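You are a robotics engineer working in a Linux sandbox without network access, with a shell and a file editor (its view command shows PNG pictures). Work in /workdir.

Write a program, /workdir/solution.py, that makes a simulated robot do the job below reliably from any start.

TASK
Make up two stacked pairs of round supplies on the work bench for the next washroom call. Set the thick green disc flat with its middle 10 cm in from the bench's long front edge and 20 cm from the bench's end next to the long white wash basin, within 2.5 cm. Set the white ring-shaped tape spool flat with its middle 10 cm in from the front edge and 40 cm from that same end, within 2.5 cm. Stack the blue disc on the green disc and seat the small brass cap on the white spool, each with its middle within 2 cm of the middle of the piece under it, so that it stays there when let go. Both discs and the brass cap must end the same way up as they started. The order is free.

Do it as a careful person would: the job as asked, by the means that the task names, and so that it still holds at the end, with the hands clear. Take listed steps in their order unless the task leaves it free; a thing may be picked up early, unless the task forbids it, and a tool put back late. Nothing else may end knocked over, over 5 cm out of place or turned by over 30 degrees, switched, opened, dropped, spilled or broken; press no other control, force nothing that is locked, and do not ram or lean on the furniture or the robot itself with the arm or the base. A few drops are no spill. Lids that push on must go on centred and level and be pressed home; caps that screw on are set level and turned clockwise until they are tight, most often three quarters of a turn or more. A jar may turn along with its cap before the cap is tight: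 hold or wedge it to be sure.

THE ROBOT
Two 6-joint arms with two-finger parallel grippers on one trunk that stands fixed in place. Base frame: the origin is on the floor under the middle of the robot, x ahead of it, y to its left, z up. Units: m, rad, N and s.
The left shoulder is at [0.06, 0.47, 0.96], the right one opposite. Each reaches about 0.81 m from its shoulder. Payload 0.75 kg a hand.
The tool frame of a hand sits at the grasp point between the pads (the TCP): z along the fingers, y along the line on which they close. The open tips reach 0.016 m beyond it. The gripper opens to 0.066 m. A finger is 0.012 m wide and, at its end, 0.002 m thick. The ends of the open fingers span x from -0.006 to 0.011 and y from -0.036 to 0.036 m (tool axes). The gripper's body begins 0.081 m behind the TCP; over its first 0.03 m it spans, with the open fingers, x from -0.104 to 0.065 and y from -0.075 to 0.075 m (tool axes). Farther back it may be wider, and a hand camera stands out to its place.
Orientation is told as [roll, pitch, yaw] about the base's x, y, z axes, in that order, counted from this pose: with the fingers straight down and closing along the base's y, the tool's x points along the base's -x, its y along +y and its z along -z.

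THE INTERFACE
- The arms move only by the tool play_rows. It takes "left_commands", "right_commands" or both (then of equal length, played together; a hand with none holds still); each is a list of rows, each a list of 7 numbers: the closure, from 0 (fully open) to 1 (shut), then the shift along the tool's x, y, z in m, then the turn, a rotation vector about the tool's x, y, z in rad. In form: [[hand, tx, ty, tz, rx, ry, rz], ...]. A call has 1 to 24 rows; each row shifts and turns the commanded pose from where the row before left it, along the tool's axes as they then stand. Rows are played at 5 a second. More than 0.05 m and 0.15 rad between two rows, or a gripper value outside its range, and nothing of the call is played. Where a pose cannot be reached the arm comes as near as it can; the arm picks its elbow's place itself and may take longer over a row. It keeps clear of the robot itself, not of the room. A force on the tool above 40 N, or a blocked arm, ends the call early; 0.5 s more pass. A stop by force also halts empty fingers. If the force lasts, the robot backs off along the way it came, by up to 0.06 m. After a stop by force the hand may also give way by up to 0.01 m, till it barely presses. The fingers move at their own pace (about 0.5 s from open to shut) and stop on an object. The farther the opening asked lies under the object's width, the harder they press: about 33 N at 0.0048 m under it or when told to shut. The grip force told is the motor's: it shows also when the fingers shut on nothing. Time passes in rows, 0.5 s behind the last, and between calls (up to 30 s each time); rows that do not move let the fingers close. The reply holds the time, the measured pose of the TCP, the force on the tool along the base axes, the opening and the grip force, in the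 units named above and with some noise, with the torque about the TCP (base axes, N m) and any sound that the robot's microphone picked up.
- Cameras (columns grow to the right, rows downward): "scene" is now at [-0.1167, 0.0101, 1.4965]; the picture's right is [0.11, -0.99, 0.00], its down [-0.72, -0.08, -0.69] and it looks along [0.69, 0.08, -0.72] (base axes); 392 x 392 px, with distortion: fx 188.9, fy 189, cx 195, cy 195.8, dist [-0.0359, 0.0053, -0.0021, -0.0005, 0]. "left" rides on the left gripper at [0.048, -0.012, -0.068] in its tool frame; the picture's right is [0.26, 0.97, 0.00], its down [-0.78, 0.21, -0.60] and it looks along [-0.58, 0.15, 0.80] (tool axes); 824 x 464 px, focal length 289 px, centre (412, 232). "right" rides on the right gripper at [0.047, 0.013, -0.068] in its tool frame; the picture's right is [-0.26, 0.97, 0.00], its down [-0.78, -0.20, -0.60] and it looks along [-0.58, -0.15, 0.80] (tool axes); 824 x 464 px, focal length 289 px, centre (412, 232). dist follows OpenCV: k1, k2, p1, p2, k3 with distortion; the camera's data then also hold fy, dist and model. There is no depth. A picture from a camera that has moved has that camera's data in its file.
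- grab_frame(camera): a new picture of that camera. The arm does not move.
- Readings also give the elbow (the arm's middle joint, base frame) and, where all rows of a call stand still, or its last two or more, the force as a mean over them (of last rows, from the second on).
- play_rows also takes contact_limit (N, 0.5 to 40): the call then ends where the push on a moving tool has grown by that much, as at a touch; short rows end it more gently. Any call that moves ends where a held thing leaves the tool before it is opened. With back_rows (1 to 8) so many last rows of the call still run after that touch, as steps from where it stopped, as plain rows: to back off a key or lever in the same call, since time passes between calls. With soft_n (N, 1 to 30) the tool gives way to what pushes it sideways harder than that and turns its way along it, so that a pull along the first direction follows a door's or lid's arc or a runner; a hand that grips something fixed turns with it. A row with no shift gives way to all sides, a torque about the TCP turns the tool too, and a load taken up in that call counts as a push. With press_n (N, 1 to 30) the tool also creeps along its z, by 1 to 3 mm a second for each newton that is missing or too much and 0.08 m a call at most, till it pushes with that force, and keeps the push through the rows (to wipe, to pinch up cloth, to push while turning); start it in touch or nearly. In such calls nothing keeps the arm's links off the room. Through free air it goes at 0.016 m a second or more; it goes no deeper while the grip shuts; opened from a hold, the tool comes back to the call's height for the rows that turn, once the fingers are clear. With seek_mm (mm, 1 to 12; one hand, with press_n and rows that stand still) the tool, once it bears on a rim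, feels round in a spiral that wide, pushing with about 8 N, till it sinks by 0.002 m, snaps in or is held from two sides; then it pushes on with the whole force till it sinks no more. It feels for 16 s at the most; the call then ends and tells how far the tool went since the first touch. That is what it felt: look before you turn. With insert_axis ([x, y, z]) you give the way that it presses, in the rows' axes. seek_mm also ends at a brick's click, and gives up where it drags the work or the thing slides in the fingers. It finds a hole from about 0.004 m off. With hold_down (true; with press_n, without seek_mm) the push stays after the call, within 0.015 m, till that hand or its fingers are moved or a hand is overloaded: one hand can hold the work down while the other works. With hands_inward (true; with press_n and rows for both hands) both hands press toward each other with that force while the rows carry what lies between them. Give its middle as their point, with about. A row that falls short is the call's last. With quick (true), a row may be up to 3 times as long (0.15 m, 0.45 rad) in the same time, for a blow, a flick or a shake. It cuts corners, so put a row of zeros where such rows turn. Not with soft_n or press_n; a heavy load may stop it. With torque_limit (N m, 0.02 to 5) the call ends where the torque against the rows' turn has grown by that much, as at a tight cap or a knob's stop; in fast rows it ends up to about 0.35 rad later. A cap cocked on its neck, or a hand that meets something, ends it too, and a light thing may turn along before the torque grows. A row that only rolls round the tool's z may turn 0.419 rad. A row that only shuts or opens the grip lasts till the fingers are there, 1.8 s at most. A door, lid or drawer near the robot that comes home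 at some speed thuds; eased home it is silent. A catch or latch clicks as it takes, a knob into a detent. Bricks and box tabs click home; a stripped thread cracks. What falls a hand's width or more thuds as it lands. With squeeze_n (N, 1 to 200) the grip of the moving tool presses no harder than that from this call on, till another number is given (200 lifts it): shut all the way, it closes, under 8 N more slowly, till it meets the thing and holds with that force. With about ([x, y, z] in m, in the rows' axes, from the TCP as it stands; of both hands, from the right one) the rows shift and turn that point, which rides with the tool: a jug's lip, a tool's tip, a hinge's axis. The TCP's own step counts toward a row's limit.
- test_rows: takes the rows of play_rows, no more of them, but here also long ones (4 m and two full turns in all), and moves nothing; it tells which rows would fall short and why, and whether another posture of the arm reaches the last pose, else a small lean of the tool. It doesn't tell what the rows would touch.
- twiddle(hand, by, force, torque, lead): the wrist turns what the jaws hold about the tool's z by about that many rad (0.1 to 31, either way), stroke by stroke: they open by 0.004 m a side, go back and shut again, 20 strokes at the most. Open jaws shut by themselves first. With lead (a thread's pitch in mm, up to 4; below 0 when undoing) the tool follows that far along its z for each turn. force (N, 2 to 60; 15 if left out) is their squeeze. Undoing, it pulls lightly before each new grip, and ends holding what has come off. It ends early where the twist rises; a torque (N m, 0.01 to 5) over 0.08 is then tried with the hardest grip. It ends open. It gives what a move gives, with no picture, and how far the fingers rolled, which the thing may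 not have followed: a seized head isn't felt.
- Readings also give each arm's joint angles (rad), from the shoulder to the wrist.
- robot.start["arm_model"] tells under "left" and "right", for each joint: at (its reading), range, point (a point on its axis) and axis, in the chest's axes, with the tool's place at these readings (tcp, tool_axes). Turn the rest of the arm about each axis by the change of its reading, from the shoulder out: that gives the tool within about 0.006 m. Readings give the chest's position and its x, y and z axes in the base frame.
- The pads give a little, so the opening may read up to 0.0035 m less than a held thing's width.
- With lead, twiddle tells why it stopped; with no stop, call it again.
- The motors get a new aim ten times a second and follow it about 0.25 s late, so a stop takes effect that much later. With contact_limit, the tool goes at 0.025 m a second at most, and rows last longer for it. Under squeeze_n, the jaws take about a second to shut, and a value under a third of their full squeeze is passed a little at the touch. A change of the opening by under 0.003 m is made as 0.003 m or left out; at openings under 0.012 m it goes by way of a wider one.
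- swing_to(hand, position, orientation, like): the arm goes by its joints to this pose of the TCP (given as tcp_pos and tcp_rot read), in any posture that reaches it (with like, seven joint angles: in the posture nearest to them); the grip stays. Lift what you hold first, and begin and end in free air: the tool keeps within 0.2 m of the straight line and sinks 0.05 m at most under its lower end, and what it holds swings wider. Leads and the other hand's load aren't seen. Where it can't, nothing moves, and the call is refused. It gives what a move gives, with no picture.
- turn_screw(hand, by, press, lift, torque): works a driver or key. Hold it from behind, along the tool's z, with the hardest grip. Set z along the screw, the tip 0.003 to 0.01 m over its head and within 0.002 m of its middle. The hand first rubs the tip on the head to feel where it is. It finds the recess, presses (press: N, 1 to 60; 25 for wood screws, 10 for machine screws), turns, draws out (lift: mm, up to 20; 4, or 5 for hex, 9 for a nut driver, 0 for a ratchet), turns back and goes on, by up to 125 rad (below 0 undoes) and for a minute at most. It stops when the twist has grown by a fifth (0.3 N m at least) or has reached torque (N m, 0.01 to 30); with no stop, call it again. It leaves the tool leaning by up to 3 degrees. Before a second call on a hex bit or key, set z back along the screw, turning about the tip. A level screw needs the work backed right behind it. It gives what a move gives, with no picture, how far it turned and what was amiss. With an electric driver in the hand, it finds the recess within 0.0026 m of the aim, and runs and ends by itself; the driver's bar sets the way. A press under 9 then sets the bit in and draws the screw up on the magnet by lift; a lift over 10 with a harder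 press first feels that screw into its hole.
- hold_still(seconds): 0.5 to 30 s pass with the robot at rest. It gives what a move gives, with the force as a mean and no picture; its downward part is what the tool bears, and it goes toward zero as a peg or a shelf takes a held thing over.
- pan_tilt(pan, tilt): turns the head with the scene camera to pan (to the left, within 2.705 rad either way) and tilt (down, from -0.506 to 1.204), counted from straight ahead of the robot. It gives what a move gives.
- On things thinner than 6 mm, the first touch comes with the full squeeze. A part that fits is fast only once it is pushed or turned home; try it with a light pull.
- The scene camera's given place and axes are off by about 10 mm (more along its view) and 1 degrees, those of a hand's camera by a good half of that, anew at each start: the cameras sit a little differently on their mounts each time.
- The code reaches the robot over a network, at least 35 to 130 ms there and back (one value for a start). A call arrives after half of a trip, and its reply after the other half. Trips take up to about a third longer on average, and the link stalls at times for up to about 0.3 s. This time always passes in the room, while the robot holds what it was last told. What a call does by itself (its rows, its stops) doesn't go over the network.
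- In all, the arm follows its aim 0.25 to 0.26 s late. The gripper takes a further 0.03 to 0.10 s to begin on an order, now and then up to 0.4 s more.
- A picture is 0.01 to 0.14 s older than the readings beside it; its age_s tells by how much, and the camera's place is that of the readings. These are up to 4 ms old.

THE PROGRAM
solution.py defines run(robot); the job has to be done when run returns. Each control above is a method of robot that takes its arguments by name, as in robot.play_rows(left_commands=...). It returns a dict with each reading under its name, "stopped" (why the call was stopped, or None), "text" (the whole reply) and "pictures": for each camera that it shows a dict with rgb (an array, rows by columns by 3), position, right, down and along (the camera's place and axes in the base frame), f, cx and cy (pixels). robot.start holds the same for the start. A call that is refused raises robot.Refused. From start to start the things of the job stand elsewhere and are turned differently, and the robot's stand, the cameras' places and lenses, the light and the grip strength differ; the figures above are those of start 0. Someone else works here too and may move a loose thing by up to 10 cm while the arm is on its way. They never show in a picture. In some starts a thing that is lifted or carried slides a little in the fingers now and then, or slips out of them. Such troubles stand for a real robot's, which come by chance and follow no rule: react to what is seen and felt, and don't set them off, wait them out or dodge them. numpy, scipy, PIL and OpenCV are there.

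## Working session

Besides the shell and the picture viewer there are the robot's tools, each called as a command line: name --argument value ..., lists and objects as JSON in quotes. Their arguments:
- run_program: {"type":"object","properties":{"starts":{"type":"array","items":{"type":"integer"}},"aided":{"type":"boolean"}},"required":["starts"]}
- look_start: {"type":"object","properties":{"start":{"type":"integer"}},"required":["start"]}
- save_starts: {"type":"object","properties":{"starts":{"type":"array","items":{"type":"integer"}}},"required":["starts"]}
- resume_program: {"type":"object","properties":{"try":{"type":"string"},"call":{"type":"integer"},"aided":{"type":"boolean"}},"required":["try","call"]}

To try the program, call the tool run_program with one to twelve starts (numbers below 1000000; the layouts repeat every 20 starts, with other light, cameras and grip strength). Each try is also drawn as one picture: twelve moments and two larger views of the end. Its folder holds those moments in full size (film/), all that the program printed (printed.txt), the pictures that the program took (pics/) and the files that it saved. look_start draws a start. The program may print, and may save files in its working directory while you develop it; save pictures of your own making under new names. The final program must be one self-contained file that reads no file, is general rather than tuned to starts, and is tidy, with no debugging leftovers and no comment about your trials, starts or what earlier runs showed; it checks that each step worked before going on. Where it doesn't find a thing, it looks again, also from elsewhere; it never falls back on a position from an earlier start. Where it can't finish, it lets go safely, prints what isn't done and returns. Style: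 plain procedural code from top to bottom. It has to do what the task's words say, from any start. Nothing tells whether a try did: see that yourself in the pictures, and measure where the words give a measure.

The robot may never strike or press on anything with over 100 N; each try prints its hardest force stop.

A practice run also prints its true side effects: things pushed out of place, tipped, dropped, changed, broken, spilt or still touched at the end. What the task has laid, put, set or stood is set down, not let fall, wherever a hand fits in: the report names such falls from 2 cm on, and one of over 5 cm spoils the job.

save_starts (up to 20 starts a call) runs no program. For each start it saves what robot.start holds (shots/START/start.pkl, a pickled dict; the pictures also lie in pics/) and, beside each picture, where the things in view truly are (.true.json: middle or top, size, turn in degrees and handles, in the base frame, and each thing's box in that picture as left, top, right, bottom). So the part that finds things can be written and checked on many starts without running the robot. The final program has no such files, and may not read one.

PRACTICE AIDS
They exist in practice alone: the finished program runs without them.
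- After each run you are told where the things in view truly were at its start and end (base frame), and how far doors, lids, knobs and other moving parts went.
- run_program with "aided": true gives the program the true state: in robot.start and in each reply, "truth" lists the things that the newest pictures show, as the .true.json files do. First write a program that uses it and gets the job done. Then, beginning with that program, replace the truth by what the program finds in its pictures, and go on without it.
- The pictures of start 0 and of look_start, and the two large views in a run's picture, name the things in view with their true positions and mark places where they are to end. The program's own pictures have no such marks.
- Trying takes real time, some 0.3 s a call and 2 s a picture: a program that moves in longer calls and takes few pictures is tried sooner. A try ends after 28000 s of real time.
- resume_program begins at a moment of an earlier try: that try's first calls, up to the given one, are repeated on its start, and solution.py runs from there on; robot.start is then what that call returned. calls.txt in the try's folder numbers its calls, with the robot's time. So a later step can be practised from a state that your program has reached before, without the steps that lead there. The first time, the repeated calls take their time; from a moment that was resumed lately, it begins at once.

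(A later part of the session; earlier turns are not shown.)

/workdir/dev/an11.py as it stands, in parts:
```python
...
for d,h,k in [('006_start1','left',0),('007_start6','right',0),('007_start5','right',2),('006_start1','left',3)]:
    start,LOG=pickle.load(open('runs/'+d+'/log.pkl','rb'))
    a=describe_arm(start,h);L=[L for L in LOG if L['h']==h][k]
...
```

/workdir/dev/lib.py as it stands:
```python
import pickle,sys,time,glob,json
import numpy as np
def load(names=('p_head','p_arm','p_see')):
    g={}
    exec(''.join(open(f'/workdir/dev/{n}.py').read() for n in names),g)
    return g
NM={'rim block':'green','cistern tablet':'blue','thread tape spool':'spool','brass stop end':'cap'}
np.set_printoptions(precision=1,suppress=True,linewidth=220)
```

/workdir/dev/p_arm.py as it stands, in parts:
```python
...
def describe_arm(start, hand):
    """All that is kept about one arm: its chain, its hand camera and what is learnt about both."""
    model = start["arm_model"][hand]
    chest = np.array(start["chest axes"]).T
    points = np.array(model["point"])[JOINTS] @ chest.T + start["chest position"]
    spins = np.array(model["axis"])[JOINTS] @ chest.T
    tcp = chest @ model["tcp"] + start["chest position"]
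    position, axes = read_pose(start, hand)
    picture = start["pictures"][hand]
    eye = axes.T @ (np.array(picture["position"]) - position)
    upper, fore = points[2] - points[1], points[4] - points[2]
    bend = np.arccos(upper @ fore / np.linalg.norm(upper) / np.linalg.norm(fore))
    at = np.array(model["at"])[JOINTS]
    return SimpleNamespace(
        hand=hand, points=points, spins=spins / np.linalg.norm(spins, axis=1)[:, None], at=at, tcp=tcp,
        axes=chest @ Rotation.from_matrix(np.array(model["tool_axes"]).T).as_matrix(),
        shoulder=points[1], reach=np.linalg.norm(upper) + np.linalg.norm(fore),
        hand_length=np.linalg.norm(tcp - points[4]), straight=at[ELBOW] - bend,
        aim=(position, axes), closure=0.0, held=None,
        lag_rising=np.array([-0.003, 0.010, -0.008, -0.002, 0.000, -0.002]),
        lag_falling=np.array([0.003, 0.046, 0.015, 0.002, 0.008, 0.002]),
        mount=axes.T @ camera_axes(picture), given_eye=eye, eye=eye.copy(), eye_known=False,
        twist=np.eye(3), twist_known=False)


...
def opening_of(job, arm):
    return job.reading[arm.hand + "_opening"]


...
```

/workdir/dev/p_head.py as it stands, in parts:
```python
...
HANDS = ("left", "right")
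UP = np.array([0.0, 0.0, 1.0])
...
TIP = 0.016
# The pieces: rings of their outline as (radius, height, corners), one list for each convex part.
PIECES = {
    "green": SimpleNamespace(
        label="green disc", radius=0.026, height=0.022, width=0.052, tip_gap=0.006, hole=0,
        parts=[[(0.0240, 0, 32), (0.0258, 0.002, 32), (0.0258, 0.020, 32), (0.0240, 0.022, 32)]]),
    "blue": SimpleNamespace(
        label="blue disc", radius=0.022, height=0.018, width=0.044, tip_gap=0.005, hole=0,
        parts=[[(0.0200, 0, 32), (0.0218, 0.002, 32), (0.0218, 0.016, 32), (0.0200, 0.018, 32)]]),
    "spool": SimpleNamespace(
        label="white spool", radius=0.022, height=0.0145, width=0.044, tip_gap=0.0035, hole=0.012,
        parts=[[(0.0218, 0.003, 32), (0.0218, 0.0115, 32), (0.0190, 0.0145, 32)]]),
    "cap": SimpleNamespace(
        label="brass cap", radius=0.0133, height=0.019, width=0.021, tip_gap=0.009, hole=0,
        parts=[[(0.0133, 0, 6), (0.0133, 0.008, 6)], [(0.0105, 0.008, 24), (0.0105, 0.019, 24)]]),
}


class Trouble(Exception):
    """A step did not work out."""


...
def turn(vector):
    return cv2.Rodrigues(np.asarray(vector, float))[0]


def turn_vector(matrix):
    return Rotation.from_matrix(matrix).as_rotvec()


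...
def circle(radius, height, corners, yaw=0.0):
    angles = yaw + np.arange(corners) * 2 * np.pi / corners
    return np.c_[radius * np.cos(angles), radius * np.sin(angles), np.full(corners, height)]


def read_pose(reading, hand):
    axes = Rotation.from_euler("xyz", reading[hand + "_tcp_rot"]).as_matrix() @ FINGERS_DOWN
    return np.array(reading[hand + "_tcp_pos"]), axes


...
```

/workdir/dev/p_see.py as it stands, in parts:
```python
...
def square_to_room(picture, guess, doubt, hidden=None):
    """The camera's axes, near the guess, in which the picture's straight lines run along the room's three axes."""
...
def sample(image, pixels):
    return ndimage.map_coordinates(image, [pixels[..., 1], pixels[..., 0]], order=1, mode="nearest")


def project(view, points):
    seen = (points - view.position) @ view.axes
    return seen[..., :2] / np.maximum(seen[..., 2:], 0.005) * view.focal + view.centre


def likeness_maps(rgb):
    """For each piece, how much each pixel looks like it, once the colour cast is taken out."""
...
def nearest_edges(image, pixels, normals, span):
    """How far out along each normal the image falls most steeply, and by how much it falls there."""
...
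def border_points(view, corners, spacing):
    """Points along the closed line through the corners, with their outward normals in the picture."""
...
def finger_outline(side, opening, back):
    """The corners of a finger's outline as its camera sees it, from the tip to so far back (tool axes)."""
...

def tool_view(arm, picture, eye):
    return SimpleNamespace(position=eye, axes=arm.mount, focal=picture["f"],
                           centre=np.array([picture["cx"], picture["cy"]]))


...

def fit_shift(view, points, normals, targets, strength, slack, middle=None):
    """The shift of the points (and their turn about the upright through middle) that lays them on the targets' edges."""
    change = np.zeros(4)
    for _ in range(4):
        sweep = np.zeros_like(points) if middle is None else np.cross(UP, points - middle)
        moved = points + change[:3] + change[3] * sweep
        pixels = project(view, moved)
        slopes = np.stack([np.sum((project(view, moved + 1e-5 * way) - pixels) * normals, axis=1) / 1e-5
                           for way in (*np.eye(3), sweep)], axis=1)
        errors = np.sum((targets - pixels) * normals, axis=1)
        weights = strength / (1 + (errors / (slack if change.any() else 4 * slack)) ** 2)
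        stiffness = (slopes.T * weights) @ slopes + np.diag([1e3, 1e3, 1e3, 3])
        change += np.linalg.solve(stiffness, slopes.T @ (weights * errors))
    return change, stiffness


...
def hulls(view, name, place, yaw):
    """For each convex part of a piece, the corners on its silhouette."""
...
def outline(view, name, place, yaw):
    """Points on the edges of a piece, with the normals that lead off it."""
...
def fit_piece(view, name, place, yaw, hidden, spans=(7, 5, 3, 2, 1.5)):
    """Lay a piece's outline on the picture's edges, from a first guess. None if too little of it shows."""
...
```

View /workdir/pics/a.png

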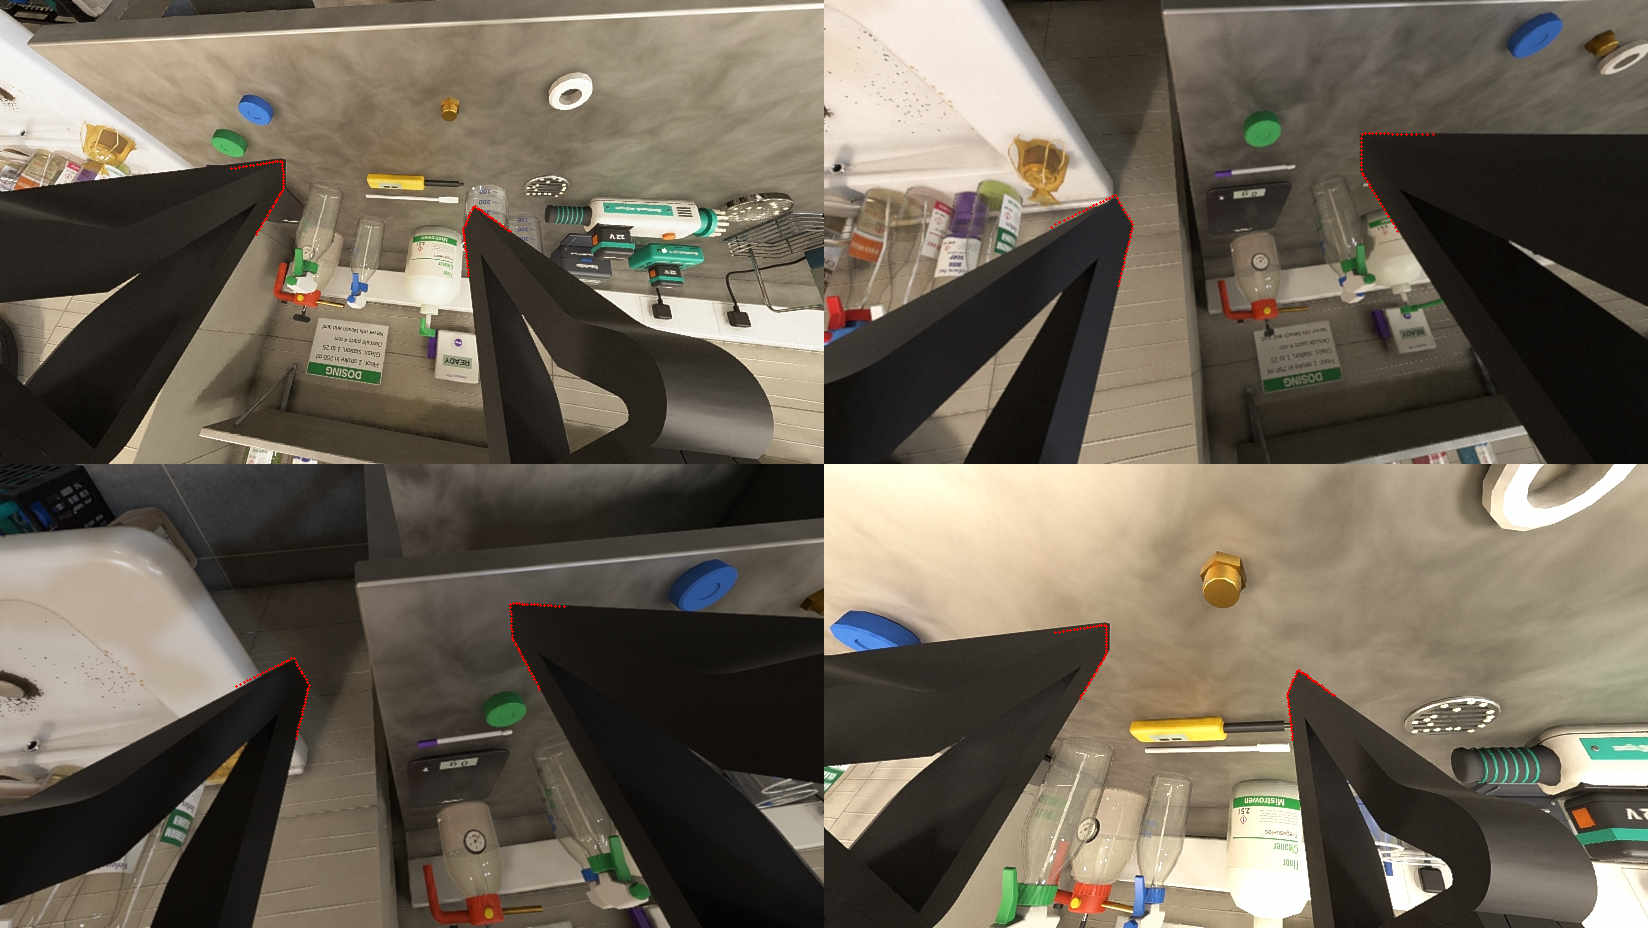

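```bash
cd /workdir; python3 - <<'E'
s=open('dev/p_see.py').read()
a=s.index('def tool_view');b=s.index('def fit_shift')
new='''def tool_view(picture, eye, mount):
    return SimpleNamespace(position=eye, axes=mount, focal=picture["f"],
                           centre=np.array([picture["cx"], picture["cy"]]))


def finger_mask(arm, picture, opening):
    """The pixels that the fingers hide, with a margin."""
    mask = np.zeros(picture["rgb"].shape[:2], np.uint8)
    view = tool_view(picture, arm.eye, arm.mount)
    for side in (-1, 1):
        corners = project(view, finger_outline(side, opening, 0.03))
        for end, root in ((0, 1), (4, 3)):
            way = corners[end] - corners[root]
            corners[end] = corners[root] + 1500 * way / np.linalg.norm(way)
        cv2.fillPoly(mask, [np.round(corners).astype(np.int32)], 1)
    margin = 9 if arm.eye_known else 61
    return cv2.dilate(mask, np.ones((margin, margin), np.uint8)).astype(np.float32)


def find_eye(arm, picture, opening):
    """Learn how the camera truly sits on the hand from where it sees the fingertips, if they show clearly."""
    dark = -np.log(cv2.GaussianBlur(picture["rgb"].mean(axis=2).astype(np.float32), (0, 0), 0.7) + 60)
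    view = tool_view(picture, arm.eye, arm.mount)
    grid = np.mgrid[-70:71:1.5, -70:71:1.5].reshape(2, -1).T
    fingers = []
    for side in (-1, 1):
        points, normals = border_points(view, finger_outline(side, opening, 0.02), 3)
        keep = points[:, 2] > TIP - 0.019
        points, normals = points[keep], normals[keep]
        pixels = project(view, points) + grid[:, None]
        contrast = sample(dark, pixels - 4 * normals) - sample(dark, pixels + 4 * normals)
        fingers.append((points, normals, pixels[np.minimum(contrast, 0.3).mean(axis=1).argmax()]))
    points, normals, targets = (np.vstack(part) for part in zip(*fingers))
    strength = np.ones(len(points))
    for span in (8, 6, 4, 3, 2, 2):
        change = fit_shift(view, points, normals, targets, strength, span / 3, TIP * UP)[0]
        back = turn(-change[3] * UP)
        view.position, view.axes = back @ (view.position - change[:3]), back @ view.axes
        pixels = project(view, points)
        offsets, fall = nearest_edges(dark, pixels, normals, span)
        targets, strength = pixels + offsets[:, None] * normals, np.clip(fall / 0.15, 0, 1)
    if np.mean((np.abs(offsets) < 1.2) & (fall > 0.04)) > 0.8 and np.linalg.norm(view.position - arm.eye) < 0.03:
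        arm.eye, arm.mount, arm.eye_known = view.position, view.axes, True


'''
open('dev/p_see.py','w').write(s[:a]+new+s[b:])
s=open('dev/p_arm.py').read()
s=s.replace("given_eye=eye, eye=eye.copy(), eye_known","eye=eye, eye_known")
open('dev/p_arm.py','w').write(s)
E
cat > dev/an10.py <<'E'
import sys; sys.path.insert(0,'dev')
from lib import *
src=''.join(open(f'dev/{n}.py').read() for n in('p_head','p_arm','p_see')).replace("    if np.mean((np.abs(offsets) < 1.2)","    DBG.append((np.mean((np.abs(offsets) < 1.2) & (fall > 0.04)),np.sqrt(np.mean(offsets**2))))\n    if np.mean((np.abs(offsets) < 1.2)")
DBG=[];exec(src)
D=[]
for d in sorted(glob.glob('runs/00[67]_*')):
    start,LOG=pickle.load(open(d+'/log.pkl','rb'))
    print(d)
    for h in HANDS:
        a0=describe_arm(start,h);es=[];best=None
        for L in LOG:
            if L['h']!=h: continue
            a=describe_arm(start,h);find_eye(a,L['p'],L['r'][h+'_opening'])
            es.append('%s %.1f (%.2f %.1f)'%((a.eye-a0.eye)*1e3,np.degrees(turn_vector(a.mount@a0.mount.T))[2],*DBG[-1]))
            if a.eye_known and best is None: best=a
        print('  ',h,*es[:4])
        a=best or a0
        tw=[]
        for L in LOG:
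            if L['h']!=h: continue
            p=L['p'];pos,ax=read_pose(L['r'],h)
            hid=finger_mask(a,p,L['r'][h+'_opening'])
            R=square_to_room(p,ax@a.mount,.06,hid)
            twist=R@(ax@a.mount).T
            T={NM[t['name']]:(np.r_[t['centre'][:2],.86],np.radians(t['yaw'])) for t in L['truth'] if t['name'] in NM}
            D.append(dict(run=d,h=h,tag=L['tag'],p=p,R=R,C=pos+twist@ax@a.eye,hid=hid.astype(np.uint8),T=T,tcp=pos,axes=twist@ax))
pickle.dump(D,open('dev/v1.pkl','wb'))
E
python3 dev/an10.py
```

```text
runs/006_start1
   left [ 3.6  9.1 -4.8] -1.3 (0.98 0.5) [ 3.5  9.1 -4.7] -1.3 (0.97 0.4) [ 3.5  9.1 -4.7] -1.3 (0.99 0.3) [ 3.5  9.1 -4.7] -1.3 (0.99 0.3)
   right [-1.3 -9.2  6.2] -0.3 (0.98 0.4) [0. 0. 0.] 0.0 (0.79 0.8) [-1.3 -9.2  6.2] -0.4 (0.99 0.3) [-1.3 -9.2  6.1] -0.3 (0.95 0.6)
runs/006_start2
   left [-5.1  0.7 11.4] -0.1 (0.91 0.7) [-5.1  0.6 11.5] -0.2 (0.97 0.5) [-5.1  0.6 11.5] -0.2 (0.98 0.5) [-5.1  0.6 11.5] -0.2 (0.98 0.5)
   right [-16.6   0.3   7.5] 0.4 (0.99 0.6) [0. 0. 0.] 0.0 (0.80 0.9) [-16.6   0.3   7.5] 0.4 (1.00 0.6) [-16.6   0.3   7.6] 0.4 (0.99 0.6)
runs/007_start11
   left [-10.2   4.7   6.9] 0.0 (0.97 0.5) [-10.2   4.6   7.1] -0.0 (1.00 0.3) [-10.2   4.6   7.1] -0.0 (1.00 0.3) [-10.3   4.7   7.1] -0.0 (1.00 0.3)
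   right [-7.4 -1.9 -1.7] 0.4 (1.00 0.4) [-7.3 -2.1 -1.9] 0.4 (0.92 0.5) [-7.5 -2.  -1.6] 0.4 (0.98 0.5) [-7.4 -2.1 -1.7] 0.4 (1.00 0.4)
runs/007_start16
   left [-4.8  2.7 -4.9] 0.4 (0.97 0.5) [-4.9  2.6 -4.9] 0.4 (0.93 0.6) [-4.9  2.6 -4.8] 0.4 (1.00 0.4) [-4.9  2.7 -4.8] 0.4 (1.00 0.3)
   right [-5.7 -3.7  1.4] 0.4 (1.00 0.4) [0. 0. 0.] 0.0 (0.78 0.9) [-5.7 -3.8  1.4] 0.4 (1.00 0.4) [-5.7 -3.8  1.4] 0.4 (1.00 0.4)
runs/007_start3
   left [-11.2  -1.9   4.3] -0.0 (1.00 0.4) [-11.2  -1.9   4.4] -0.0 (0.99 0.5) [-11.2  -1.8   4.4] -0.0 (1.00 0.3) [-11.2  -1.9   4.4] -0.0 (1.00 0.4)
   right [-14.3  -5.1   4.9] -0.3 (0.92 0.5) [-14.3  -5.2   4.8] -0.4 (1.00 0.5) [-14.3  -5.1   5. ] -0.3 (0.91 0.6) [-14.3  -5.2   4.7] -0.4 (1.00 0.4)
runs/007_start4
   left [-1.3 -2.4  2.9] 0.5 (0.98 0.5) [-1.3 -2.4  2.8] 0.5 (0.97 0.5) [-1.3 -2.4  2.9] 0.5 (1.00 0.3) [-1.3 -2.4  2.9] 0.5 (1.00 0.3)
   right [ 0.4 -7.8 -8.8] -0.4 (0.99 0.3) [ 0.3 -7.6 -8.5] -0.3 (0.90 0.7) [ 0.4 -7.8 -8.8] -0.4 (1.00 0.3) [ 0.4 -7.8 -8.8] -0.4 (1.00 0.3)
runs/007_start5
   left [-1.9 -1.6  3.9] 0.0 (0.98 0.5) [-1.8 -1.7  3.8] -0.0 (0.85 0.9) [-1.9 -1.7  3.8] -0.0 (0.95 0.5) [-1.9 -1.5  3.9] 0.1 (0.98 0.4)
   right [-7.6  0.9  4.5] 0.8 (1.00 0.4) [-7.5  0.8  4.4] 0.7 (0.91 0.7) [-7.6  0.9  4.5] 0.7 (1.00 0.4) [-7.5  0.7  4.4] 0.6 (0.95 0.5)
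runs/007_start6
   left [ 1.  -1.9 -3.2] -0.2 (0.94 0.4) [ 1.  -1.8 -3.1] -0.2 (0.97 0.5) [ 1.  -1.8 -3.2] -0.2 (1.00 0.3) [ 1.  -1.8 -3.2] -0.2 (0.99 0.3)
   right [-11.6  -2.9  13.3] 0.7 (0.98 0.5) [-11.6  -2.9  13.4] 0.7 (1.00 0.4) [-11.6  -2.9  13.5] 0.7 (0.97 0.6) [0. 0. 0.] 0.0 (0.76 1.0)
runs/007_start8
   left [-2.4 -0.9 -1.6] 0.5 (0.94 0.6) [-2.3 -1.  -1.5] 0.5 (0.94 0.5) [-2.3 -0.9 -1.6] 0.5 (0.99 0.4) [-2.4 -0.9 -1.5] 0.5 (0.98 0.4)
   right [-5.1 -2.   5.4] 0.3 (0.99 0.3) [-10.3   2.9  18.5] 2.6 (0.83 0.7) [-5.1 -2.   5.4] 0.3 (0.99 0.3) [-10.2   2.9  18.4] 2.5 (0.84 0.7)
runs/007_start9
   left [-2.7 -3.2  0.2] -0.6 (0.97 0.5) [-2.7 -3.2  0.3] -0.7 (0.98 0.5) [-2.7 -3.2  0.2] -0.6 (0.99 0.3) [-2.7 -3.2  0.2] -0.6 (0.99 0.4)
   right [-1.   2.5 -6.9] 0.3 (0.98 0.4) [-1.   2.6 -6.7] 0.4 (0.97 0.5) [-1.   2.6 -6.6] 0.5 (0.97 0.5) [-1.   2.5 -6.9] 0.4 (0.99 0.3)
```

```bash
cd /workdir; cat > dev/an12.py <<'E'
import sys; sys.path.insert(0,'dev')
from lib import *
globals().update(load())
D=pickle.load(open('dev/v1.pkl','rb'))
ims=[]
for n in PIECES:
    k=0
    for v in D:
        if v['tag']!='low '+n or n not in v['T']: continue
        p=v['p'];pos,yaw=v['T'][n]
        view=SimpleNamespace(position=v['C'],axes=v['R'],focal=p['f'],centre=np.array([p['cx'],p['cy']]))
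        c=project(view,pos[None]+[0,0,.01])[0];s=100 if n!='cap' else 60
        if c[1]<60 or abs(c[0]-412)>120: continue
        ims.append(cv2.resize(cv2.getRectSubPix(p['rgb'][:,:,::-1].copy(),(2*s+1,2*s+1),tuple(map(float,c))),(380,380),interpolation=cv2.INTER_CUBIC))
        k+=1
        if k==4: break
    while k<4: ims.append(np.zeros((380,380,3),np.uint8));k+=1
cv2.imwrite('pics/a.png',np.vstack([np.hstack(ims[i:i+4]) for i in range(0,16,4)]))
E
python3 dev/an12.py
```

```text
(no output)
```

View /workdir/pics/a.png

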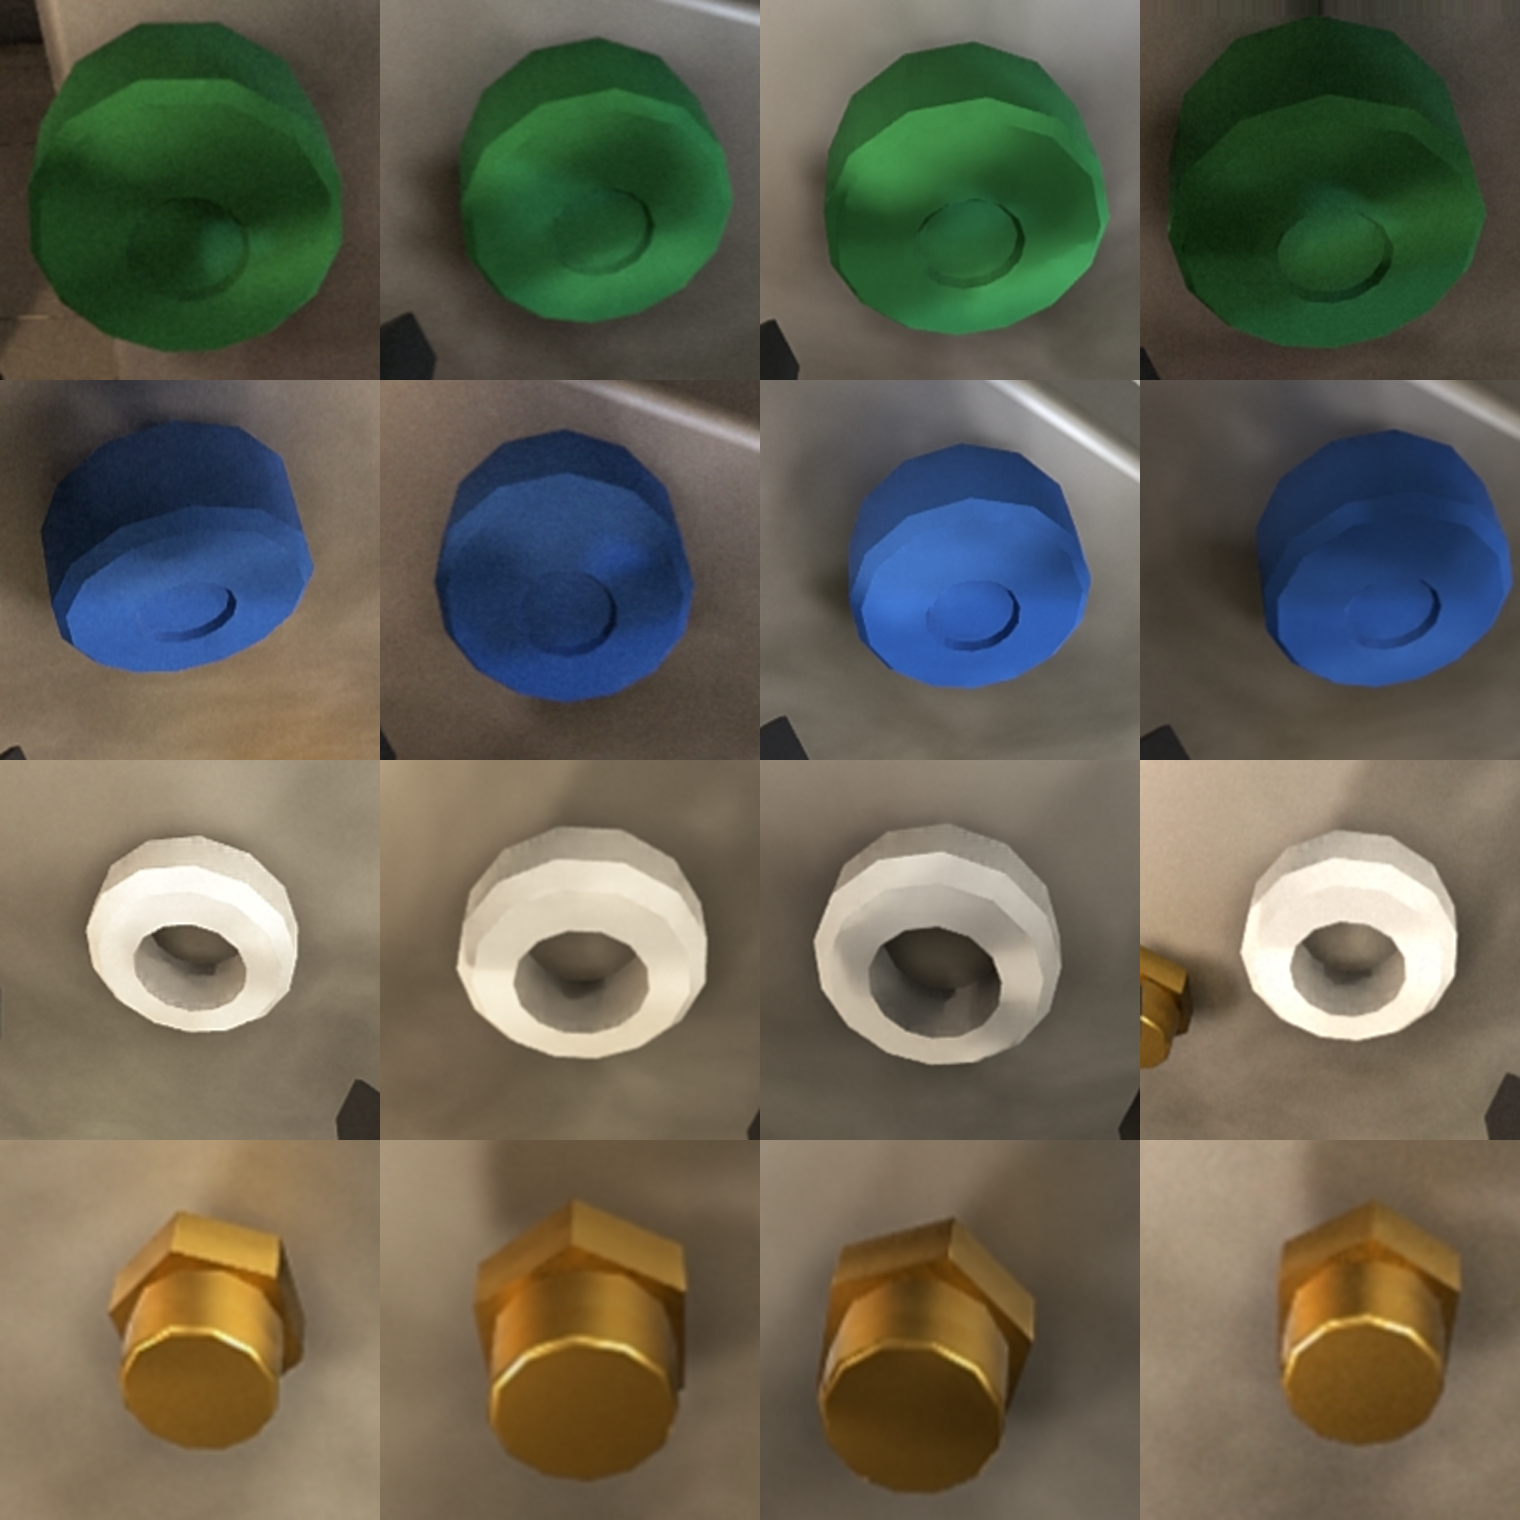

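```bash
cd /workdir; cat > dev/an13.py <<'E'
import sys; sys.path.insert(0,'dev')
from lib import *
g=load();globals().update(g)
from scipy.optimize import least_squares
D=pickle.load(open('dev/v1.pkl','rb'))
for v in D:
    p=v['p'];v['view']=SimpleNamespace(position=v['C'],axes=v['R'],focal=p['f'],centre=np.array([p['cx'],p['cy']]),maps=likeness_maps(p['rgb']));v['hid']=v['hid'].astype(np.float32)
def setshape(n,x):
    P=PIECES[n];x=np.array(x)/1e3
    if n in('green','blue'):
        r=P.radius*.98;P.parts=[[(r-x[0],0,32),(r,x[0],32),(r,P.height-x[1],32),(r-x[2],P.height,32)]]
    if n=='spool':
        r=.022*.98;P.parts=[[(r,P.height-x[0],32),(r-x[1],P.height,32)]];P.hole=x[2]
    if n=='cap':
        P.parts=[[(.0132,0,6),(.0132,x[0],6)],[(x[1],x[0],24),(x[1],x[2]-.0005,24),(x[1]-.0005,x[2],24)]]
X={'green':[.5,2,2],'blue':[.5,2,2],'spool':[2,3,10],'cap':[7,9.5,19]}
for n in X:
    x=np.array(X[n],float)
    obs=[[v,v['T'][n][0]+[0,0,.003],v['T'][n][1]+np.pi/6] for v in D if n in v['T'] and n in v['tag']]
    for it in range(5):
        setshape(n,x);A=[];b=[];ms=[]
        for o in obs:
            v=o[0];view=v['view']
            f=fit_piece(view,n,o[1],o[2],v['hid'],(12,9,7,5,3,2,1.5,1.5) if it==0 else (5,3,2,1.5))
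            if not f or f.shown<.9 or f.match<.4: continue
            o[1],o[2]=f.place,f.yaw;ms.append(f.match)
            pts,nr=outline(view,n,f.place,f.yaw);px=project(view,pts)
            off,fall=nearest_edges(view.maps[n],px,nr,3)
            w=np.sqrt(np.clip(fall/.1,0,1)/(1+(off/1.5)**2))
            tg=px+off[:,None]*nr
            def res(place,yaw):
                hs=[project(view,h).astype(np.float32) for h in hulls(view,n,place,yaw)]
                out=[max(cv2.pointPolygonTest(h,tuple(t),True) for h in hs) for t in tg]
                if PIECES[n].hole:
                    hh=project(view,place+circle(PIECES[n].hole,PIECES[n].height,48)).astype(np.float32)
                    out=np.minimum(out,[-cv2.pointPolygonTest(hh,tuple(t),True) for t in tg])
                return np.array(out)*w
            r0=res(f.place,f.yaw);Jp=[(res(f.place+e*1e-4,f.yaw)-r0)/.1 for e in np.eye(3)]
            if n=='cap':Jp.append((res(f.place,f.yaw+.01)-r0)/.01)
            Js=[]
            for e in np.eye(3):
                setshape(n,x+e*.1);Js.append((res(f.place,f.yaw)-r0)/.1)
            setshape(n,x)
            Jp=np.array(Jp).T;Js=np.array(Js).T;Q=np.eye(len(r0))-Jp@np.linalg.pinv(Jp)
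            A.append(Q@Js);b.append(Q@r0)
        A=np.vstack(A);b=np.concatenate(b);H=A.T@A+np.eye(3)*3
        x=x-np.linalg.solve(H,A.T@b);x=np.maximum(x,0)
        print(n,len(ms),np.round(np.mean(ms),2),np.round(x,2).tolist(),np.round(np.sqrt(np.diag(np.linalg.inv(H))),2).tolist(),np.sqrt(np.mean(b**2)))
    setshape(n,x)
E
python3 dev/an13.py
```

```text
green 15 0.92 [1.72, 2.35, 2.18] [0.14, 0.14, 0.16] 0.6393697894797521
green 15 0.96 [1.93, 2.56, 2.38] [0.15, 0.15, 0.17] 0.547160529316503
green 15 0.96 [1.91, 2.72, 2.55] [0.15, 0.15, 0.18] 0.5353902732990619
green 15 0.96 [1.83, 2.85, 2.68] [0.15, 0.15, 0.17] 0.5336549089299999
green 15 0.96 [1.75, 2.94, 2.79] [0.14, 0.14, 0.16] 0.5339968667795068
blue 7 0.92 [1.61, 2.3, 2.2] [0.17, 0.17, 0.21] 0.5940649804950947
blue 7 0.97 [1.82, 2.46, 2.28] [0.17, 0.16, 0.21] 0.466188276353823
blue 7 0.97 [1.84, 2.51, 2.28] [0.18, 0.18, 0.21] 0.45693721071493293
blue 7 0.97 [1.86, 2.52, 2.26] [0.19, 0.2, 0.22] 0.4580991016572423
blue 7 0.97 [1.87, 2.52, 2.25] [0.18, 0.19, 0.21] 0.459124013646655
spool 20 0.72 [2.44, 3.0, 10.9] [0.06, 0.58, 0.03] 0.8143394321038292
spool 20 0.83 [2.92, 2.73, 11.43] [0.04, 0.44, 0.02] 0.6745373778155952
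spool 20 0.97 [2.98, 2.83, 11.48] [0.03, 0.05, 0.02] 0.4502721521068227
spool 20 0.97 [2.98, 2.85, 11.48] [0.03, 0.06, 0.02] 0.4428121739673337
spool 20 0.97 [2.98, 2.85, 11.48] [0.03, 0.06, 0.02] 0.4428576102811247
cap 19 0.92 [7.74, 9.95, 19.07] [0.18, 0.05, 0.13] 0.4847226932342293
cap 19 0.95 [8.08, 10.11, 19.17] [0.18, 0.05, 0.13] 0.4161339082661379
cap 19 0.95 [8.22, 10.15, 19.21] [0.18, 0.05, 0.12] 0.4061921586865544
cap 19 0.95 [8.28, 10.16, 19.22] [0.18, 0.05, 0.12] 0.4076358599138781
cap 19 0.95 [8.32, 10.17, 19.24] [0.18, 0.05, 0.12] 0.4073668496556771
```

```bash
cd /workdir; python3 - <<'E'
s=open('dev/p_head.py').read()
a=s.index('PIECES = {');b=s.index('class Trouble')
s=s[:a]+'''PIECES = {
    "cap": SimpleNamespace(
        label="brass cap", radius=0.0133, height=0.019, width=0.0205, tip_gap=0.009, hole=0,
        parts=[[(0.0132, 0, 6), (0.0132, 0.0083, 6)], [(0.0102, 0.0083, 24), (0.0102, 0.0187, 24), (0.0097, 0.0192, 24)]]),
    "blue": SimpleNamespace(
        label="blue disc", radius=0.022, height=0.018, width=0.043, tip_gap=0.005, hole=0,
        parts=[[(0.0197, 0, 32), (0.0216, 0.0019, 32), (0.0216, 0.0155, 32), (0.0193, 0.018, 32)]]),
    "spool": SimpleNamespace(
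        label="white spool", radius=0.022, height=0.0145, width=0.043, tip_gap=0.0035, hole=0.0115,
        parts=[[(0.0216, 0.0115, 32), (0.0187, 0.0145, 32)]]),
    "green": SimpleNamespace(
        label="green disc", radius=0.026, height=0.022, width=0.051, tip_gap=0.006, hole=0,
        parts=[[(0.0237, 0, 32), (0.0255, 0.0018, 32), (0.0255, 0.019, 32), (0.0227, 0.022, 32)]]),
}


'''+s[b:]
open('dev/p_head.py','w').write(s)
E
cat > dev/an14.py <<'E'
import sys; sys.path.insert(0,'dev')
from lib import *
g=load();globals().update(g)
D=pickle.load(open('dev/v1.pkl','rb'))
last=None
for v in D:
    p=v['p'];view=SimpleNamespace(position=v['C'],axes=v['R'],focal=p['f'],centre=np.array([p['cx'],p['cy']]),maps=likeness_maps(p['rgb']));hid=v['hid'].astype(np.float32)
    if v['run']!=last: print(v['run']);last=v['run']
    s=''
    for n,(pos,yaw) in v['T'].items():
        f=fit_piece(view,n,pos+[0,0,.003],yaw+np.pi/6,hid,(12,9,7,5,3,2,1.5,1.5))
        if f and f.shown>.7: s+=' |%s %s m%.2f d%.0f'%(n[0],np.round((f.place-pos)*1e3).astype(int),f.match,f.doubt*1e3)
    print(' ',v['h'][0],v['tag'][:3],s)
E
python3 dev/an14.py | head -90
```

```text
runs/006_start1
  l sur  |g [-9 20 12] m0.95 d8 |s [1 1 3] m0.98 d4 |b [-3 14  8] m0.98 d6 |c [ 19   2 -16] m0.97 d9
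  l sur  |g [-9 16 11] m0.98 d6 |s [3 1 3] m0.98 d3 |b [-4 11  9] m0.99 d4 |c [ 20  10 -16] m0.91 d8
  l sur  |s [1 1 2] m0.97 d3 |c [ 13   0 -10] m0.98 d7
  l hov  |c [ 6  1 -6] m0.98 d1
  l low  |c [ 6  0 -4] m0.97 d1
  l hov  |s [3 0 1] m0.97 d1 |c [ 8 -6 -6] m0.99 d2
  l low  |s [ 2  1 -1] m0.73 d0
  r sur  |g [-10  -3  12] m0.99 d3 |b [-7 -8  9] m1.00 d4 |c [ 25  38 -25] m0.95 d14
  r sur  |g [-8  3 11] m0.94 d3 |s [  1 -10   3] m0.98 d7 |b [-5 -4 10] m0.99 d3 |c [ 23  23 -20] m0.96 d10
  r sur  |g [-8 -4  7] m0.99 d2
  r hov  |g [-1 -5  2] m0.96 d0 |b [ 3 -2  0] m0.99 d1
  r low 
  r hov  |g [-1  1  1] m0.97 d0 |s [  1 -15   1] m0.98 d8 |b [ 2 -1  0] m0.98 d0 |c [ 8 17 -7] m0.98 d5
  r low  |g [ 3  0 -2] m0.96 d0 |b [ 3 -1 -1] m0.98 d0 |c [ 6 14 -5] m0.96 d6
runs/006_start2
  l sur  |g [ 4 -5 -1] m0.91 d7 |s [-4  1  7] m0.96 d4 |b [-1  6  5] m0.96 d4 |c [ 12  -7 -13] m0.95 d7
  l sur  |g [ 2  2 -1] m1.00 d5 |s [-3  1  4] m0.97 d3 |b [-1  7  4] m0.96 d3 |c [ 12   2 -15] m0.98 d5
  l sur  |s [-2  1  4] m0.97 d2
  l hov  |s [1 0 4] m0.98 d0 |c [ 4 -1 -2] m0.97 d1
  l low  |c [4 0 1] m0.97 d0
  l hov  |s [2 2 4] m0.97 d0 |c [ 6 -3 -2] m0.97 d1
  l low  |s [2 2 3] m0.97 d0 |c [ 5 -2 -1] m0.99 d0
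  r sur  |g [-15   4  17] m0.96 d3 |s [-2 -8  4] m0.97 d9 |b [-3 -2 10] m0.98 d2 |c [ 16  20 -19] m0.94 d9
  r sur  |g [-8  7 13] m0.92 d3 |s [ 0 -8  6] m0.99 d5 |b [-1  1  8] m0.97 d2 |c [ 14   8 -14] m0.98 d6
  r sur  |g [-9  3 12] m0.97 d2 |b [-1 -2  7] m0.97 d1
  r hov  |g [ 2 -1  4] m0.93 d0
  r low  |g [ 3 -1  2] m0.92 d0
  r hov  |b [2 0 3] m0.97 d0
  r low  |b [3 0 3] m0.97 d0
runs/007_start11
  l sur  |g [ 1 -1  6] m0.98 d3 |s [-3 -5  9] m0.97 d4 |b [-15   7  20] m0.99 d7 |c [ 17  -1 -14] m0.85 d8
  l sur  |g [-1  1  8] m0.96 d2 |s [-3 -7 10] m1.00 d3 |b [-16   0  19] m0.99 d5 |c [10  4 -6] m0.91 d6
  l sur  |c [11 -2 -7] m0.90 d5
  l hov  |s [ 4 -5  5] m0.99 d0 |c [ 5 -5  0] m0.95 d1
  l low  |s [ 5 -5  4] m0.96 d0 |c [ 5 -4  1] m0.95 d0
  l hov  |s [ 3 -2  6] m0.97 d0 |c [ 4 -5  0] m0.96 d1
  l low  |s [ 2 -2  4] m0.98 d0 |c [ 3 -4  1] m0.96 d0
  r sur  |g [-3  1 10] m0.97 d2 |s [ -5 -13   8] m0.96 d14 |c [ 22  49 -25] m0.98 d13
  r sur  |g [-1  6 10] m0.95 d2 |s [-2 -7  8] m0.98 d7 |b [-17  -6  20] m0.99 d5 |c [ 21  36 -21] m0.98 d10
  r sur  |g [ 0 -2  6] m0.99 d2
  r hov  |g [2 5 1] m0.98 d0
  r low  |g [1 5 1] m0.97 d0
runs/007_start16
  l sur  |g [ 3  7 -1] m0.98 d4 |s [-1  4  3] m0.94 d3 |b [-1 10  4] m0.95 d4 |c [ 14  -1 -17] m0.99 d7
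  l sur  |g [ 2 11  3] m0.91 d3 |s [0 3 4] m0.95 d3 |b [-1 10  7] m0.97 d2 |c [ 20   8 -22] m0.95 d6
  l sur  |s [0 5 4] m0.97 d2 |b [2 6 1] m0.97 d3
  l hov  |s [3 3 1] m0.98 d0 |c [ 6  2 -6] m0.97 d1
  l low  |s [3 3 1] m0.98 d0 |c [ 5  3 -4] m0.96 d1
  l hov  |s [2 3 1] m0.98 d0 |c [ 6  0 -5] m0.97 d1
  l low  |s [3 3 1] m0.98 d0
  r sur  |g [-6  2 12] m0.98 d2 |s [-2 -4  5] m1.00 d7 |b [-5 -5 11] m0.98 d3 |c [ 13  24 -15] m0.91 d11
  r sur  |g [-3  6 10] m0.93 d2 |s [-1 -2  6] m1.00 d4 |b [-2  0 10] m0.97 d2 |c [ 13  15 -12] m0.94 d7
  r sur  |g [-2  1  9] m0.99 d1
  r hov  |g [1 3 4] m0.98 d0
  r low  |g [2 3 3] m0.96 d0
  r hov  |b [0 3 4] m0.98 d0
  r low  |b [0 4 3] m0.97 d0
runs/007_start3
  l sur  |g [-2  9  5] m0.97 d6 |s [ 1 -1  3] m0.99 d3 |b [-9  9 14] m0.98 d4 |c [ 18   3 -20] m0.95 d7
  l sur  |s [ 2 -3  3] m1.00 d3 |b [-8  2 13] m0.99 d3 |c [ 14   9 -14] m0.93 d5
  l sur  |s [ 2 -1  2] m0.98 d2 |c [ 12   1 -12] m0.99 d4
  l hov  |s [ 2 -2  0] m0.99 d0 |c [ 5 -1 -6] m0.95 d1
  l low 
  l hov  |s [ 2 -1  0] m0.96 d0 |c [ 7 -8 -8] m0.99 d1
  l low  |s [ 3 -1  0] m0.96 d0
  r sur  |g [-12  -5   9] m0.98 d3 |b [ -9 -13   7] m0.99 d4 |c [ 11  25 -19] m0.99 d9
  r sur  |g [-7  0 12] m0.98 d3 |b [ -6 -11  12] m1.00 d3 |c [ 13  14 -13] m0.99 d7
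  r sur  |g [-6 -6 10] m0.98 d2
  r hov  |g [ 2 -1  2] m0.98 d0
  r low  |g [ 3 -1  2] m0.95 d0
runs/007_start4
  l sur  |g [4 5 2] m0.98 d3 |s [ 2 -1  5] m0.99 d3 |b [-8 12 15] m0.98 d5 |c [ 21   5 -17] m0.95 d8
  l sur  |g [3 5 5] m0.93 d2 |s [ 3 -4  5] m1.00 d3 |b [-8  4 15] m0.99 d4 |c [ 19  11 -14] m0.95 d7
  l sur  |s [ 2 -1  3] m0.98 d2 |c [ 16   3 -12] m0.96 d5
  l hov  |s [ 3 -3  0] m0.98 d0 |c [ 5 -3 -5] m0.91 d1
  l low  |c [ 3 -3 -4] m0.96 d0
  l hov  |s [ 2 -2  0] m0.97 d0 |c [ 5 -5 -6] m0.93 d1
  l low  |s [ 2 -3  0] m0.97 d0 |c [ 0 -7 -3] m0.96 d1
  r sur  |g [-8  3 12] m0.98 d2 |b [-15  -6  16] m0.99 d5
  r sur  |g [-7  6 12] m0.97 d2 |b [-15  -1  16] m0.99 d4 |c [  9  27 -11] m0.99 d9
  r sur 
  r hov  |g [0 4 7] m0.99 d0
  r low  |g [0 3 7] m0.97 d0
runs/007_start5
  l sur  |g [-10  20  15] m0.95 d6 |s [0 3 6] m0.95 d4 |b [-1 11 10] m0.98 d3 |c [ 21  -2 -18] m0.95 d8
  l sur  |g [-10  16  16] m0.96 d5 |s [2 2 7] m0.96 d4 |b [ 0  8 11] m0.98 d2 |c [15  7 -8] m0.93 d6
  l sur  |s [1 2 4] m0.99 d3 |b [2 7 5] m0.95 d2
  l hov  |s [ 2 -1  2] m0.98 d0 |b [3 2 2] m0.95 d1 |c [ 7 -1 -4] m0.94 d1
  l low  |s [ -6 -14  15] m0.48 d0 |c [ 6 -2 -2] m0.94 d0
```

```bash
cd /workdir; python3 - <<'E'
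s=open('dev/p_head.py').read()
s=s.replace("parts=[[(0.0132, 0, 6), (0.0132, 0.0083, 6)], [(0.0102, 0.0083, 24), (0.0102, 0.0187, 24), (0.0097, 0.0192, 24)]]","parts=[[(0.0125, 0, 6), (0.0125, 0.0078, 6)], [(0.0096, 0.0078, 24), (0.0096, 0.018, 24)]]")
open('dev/p_head.py','w').write(s)
E
cat > dev/an15.py <<'E'
import sys; sys.path.insert(0,'dev')
from lib import *
g=load();globals().update(g)
s=pickle.load(open('shots/0/start.pkl','rb'));print(np.round(s['arm_model']['left']['range'],2).tolist(),np.round(s['arm_model']['right']['range'],2).tolist())
D=pickle.load(open('dev/v1.pkl','rb'))
S={n:[] for n in PIECES}
for v in D:
    p=v['p'];view=SimpleNamespace(position=v['C'],axes=v['R'],focal=p['f'],centre=np.array([p['cx'],p['cy']]),maps=likeness_maps(p['rgb']));hid=v['hid'].astype(np.float32)
    for n,(pos,yaw) in v['T'].items():
        f=fit_piece(view,n,pos+[0,0,.003],yaw+np.pi/6,hid,(12,9,7,5,3,2,1.5,1.5))
        if f and f.shown>.8 and f.match>.8:
            pts,nr=outline(view,n,f.place,f.yaw);px=project(view,pts)
            S[n].append([*(f.place-pos)*1e3,(v['C'][2]-.86)*1e3,np.linalg.norm(v['C']-pos)*1e3,f.size,np.median(sample(view.maps[n],px-2*nr)),np.median(sample(view.maps[n],px+3*nr)),v['h']=='left'])
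np.set_printoptions(precision=2)
for n,a in S.items():
    a=np.array(a);print(n,len(a),'in',np.percentile(a[:,6],[0,10,50,90,100]),'out',np.percentile(a[:,7],[0,10,50,90,100]),'ratio',np.percentile(a[:,6]-a[:,7],[0,10,50]))
    for lo,hi in((0,130),(130,200),(200,330),(330,450),(450,900)):
        k=(a[:,4]>lo)&(a[:,4]<=hi)
        if k.any():print('   ',lo,hi,k.sum(),a[k,:6].mean(0),a[k,:3].std(0))
E
python3 dev/an15.py
```

```text
[[-3.05, 3.05], [-1.82, 1.22], [0.0, 0.0], [0.03, 3.11], [-3.05, 3.05], [-1.83, 2.2], [-3.05, 3.05]] [[-3.05, 3.05], [-1.82, 1.22], [0.0, 0.0], [0.03, 3.11], [-3.05, 3.05], [-1.83, 2.2], [-3.05, 3.05]]
cap 82 in [0.33 0.35 0.38 0.4  0.41] out [-0.02  0.01  0.03  0.05  0.06] ratio [0.31 0.32 0.36]
    0 130 7 [  1.3   -0.13   3.34 101.91 123.59  79.83] [0.91 2.42 1.74]
    130 200 24 [  1.22   0.28   4.24 124.9  165.1   75.91] [2.14 2.6  1.89]
    200 330 9 [  1.07  -0.34   2.9  185.14 259.82  46.01] [1.61 2.14 2.83]
    330 450 26 [  3.11   0.53   1.28 276.89 386.4   28.63] [3.1  3.45 3.94]
    450 900 16 [  3.6    3.77  -2.14 286.34 558.19  31.11] [4.77 7.82 3.77]
blue 51 in [0.38 0.41 0.42 0.45 0.46] out [-0.05 -0.03  0.    0.04  0.07] ratio [0.37 0.39 0.42]
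    0 130 4 [  0.69   2.94   2.02  86.23 111.39 137.91] [2.25 3.85 1.64]
    130 200 4 [  0.21   2.7    2.93 125.28 154.01 107.5 ] [2.09 3.77 1.68]
    200 330 3 [  1.33  -0.68   5.29 168.03 243.78  89.49] [1.42 2.14 2.27]
    330 450 28 [ -5.66   0.94  11.79 275.52 398.3   48.03] [5.91 6.3  5.  ]
    450 900 12 [ -9.94  -1.89  11.37 297.72 502.14  41.64] [ 7.19 10.36  6.32]
spool 76 in [0.95 1.03 1.15 1.22 1.25] out [0.4  0.46 0.54 0.6  0.84] ratio [0.24 0.51 0.61]
    0 130 10 [  2.55  -0.59   2.34  98.76 119.85 123.71] [0.22 2.31 1.94]
    130 200 21 [  2.47  -1.96   3.61 134.47 167.49 105.75] [0.96 2.37 2.47]
    200 330 10 [  0.35  -0.28   3.77 214.19 296.28  56.81] [1.31 2.87 2.08]
    330 450 18 [ -0.85  -1.59   6.61 289.4  401.63  46.21] [2.25 4.1  2.75]
    450 900 17 [ -1.1   -6.81   5.43 275.33 559.38  51.28] [2.8  4.25 2.51]
green 62 in [0.26 0.27 0.28 0.3  0.33] out [-0.1  -0.03 -0.02 -0.01  0.  ] ratio [0.27 0.29 0.3 ]
    0 130 7 [  1.61   2.47   3.    93.94 116.27 161.02] [1.96 3.45 1.57]
    130 200 10 [  1.03   1.07   3.62 131.55 165.54 121.5 ] [1.28 2.88 2.13]
    200 330 1 [ -2.2    1.07   9.32 223.49 289.54  56.93] [0. 0. 0.]
    330 450 26 [ -7.26   0.53  10.96 271.32 395.11  49.46] [4.26 4.5  3.74]
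    450 900 18 [ -4.22   8.51   8.97 290.7  563.48  50.17] [5.61 6.8  6.14]
```

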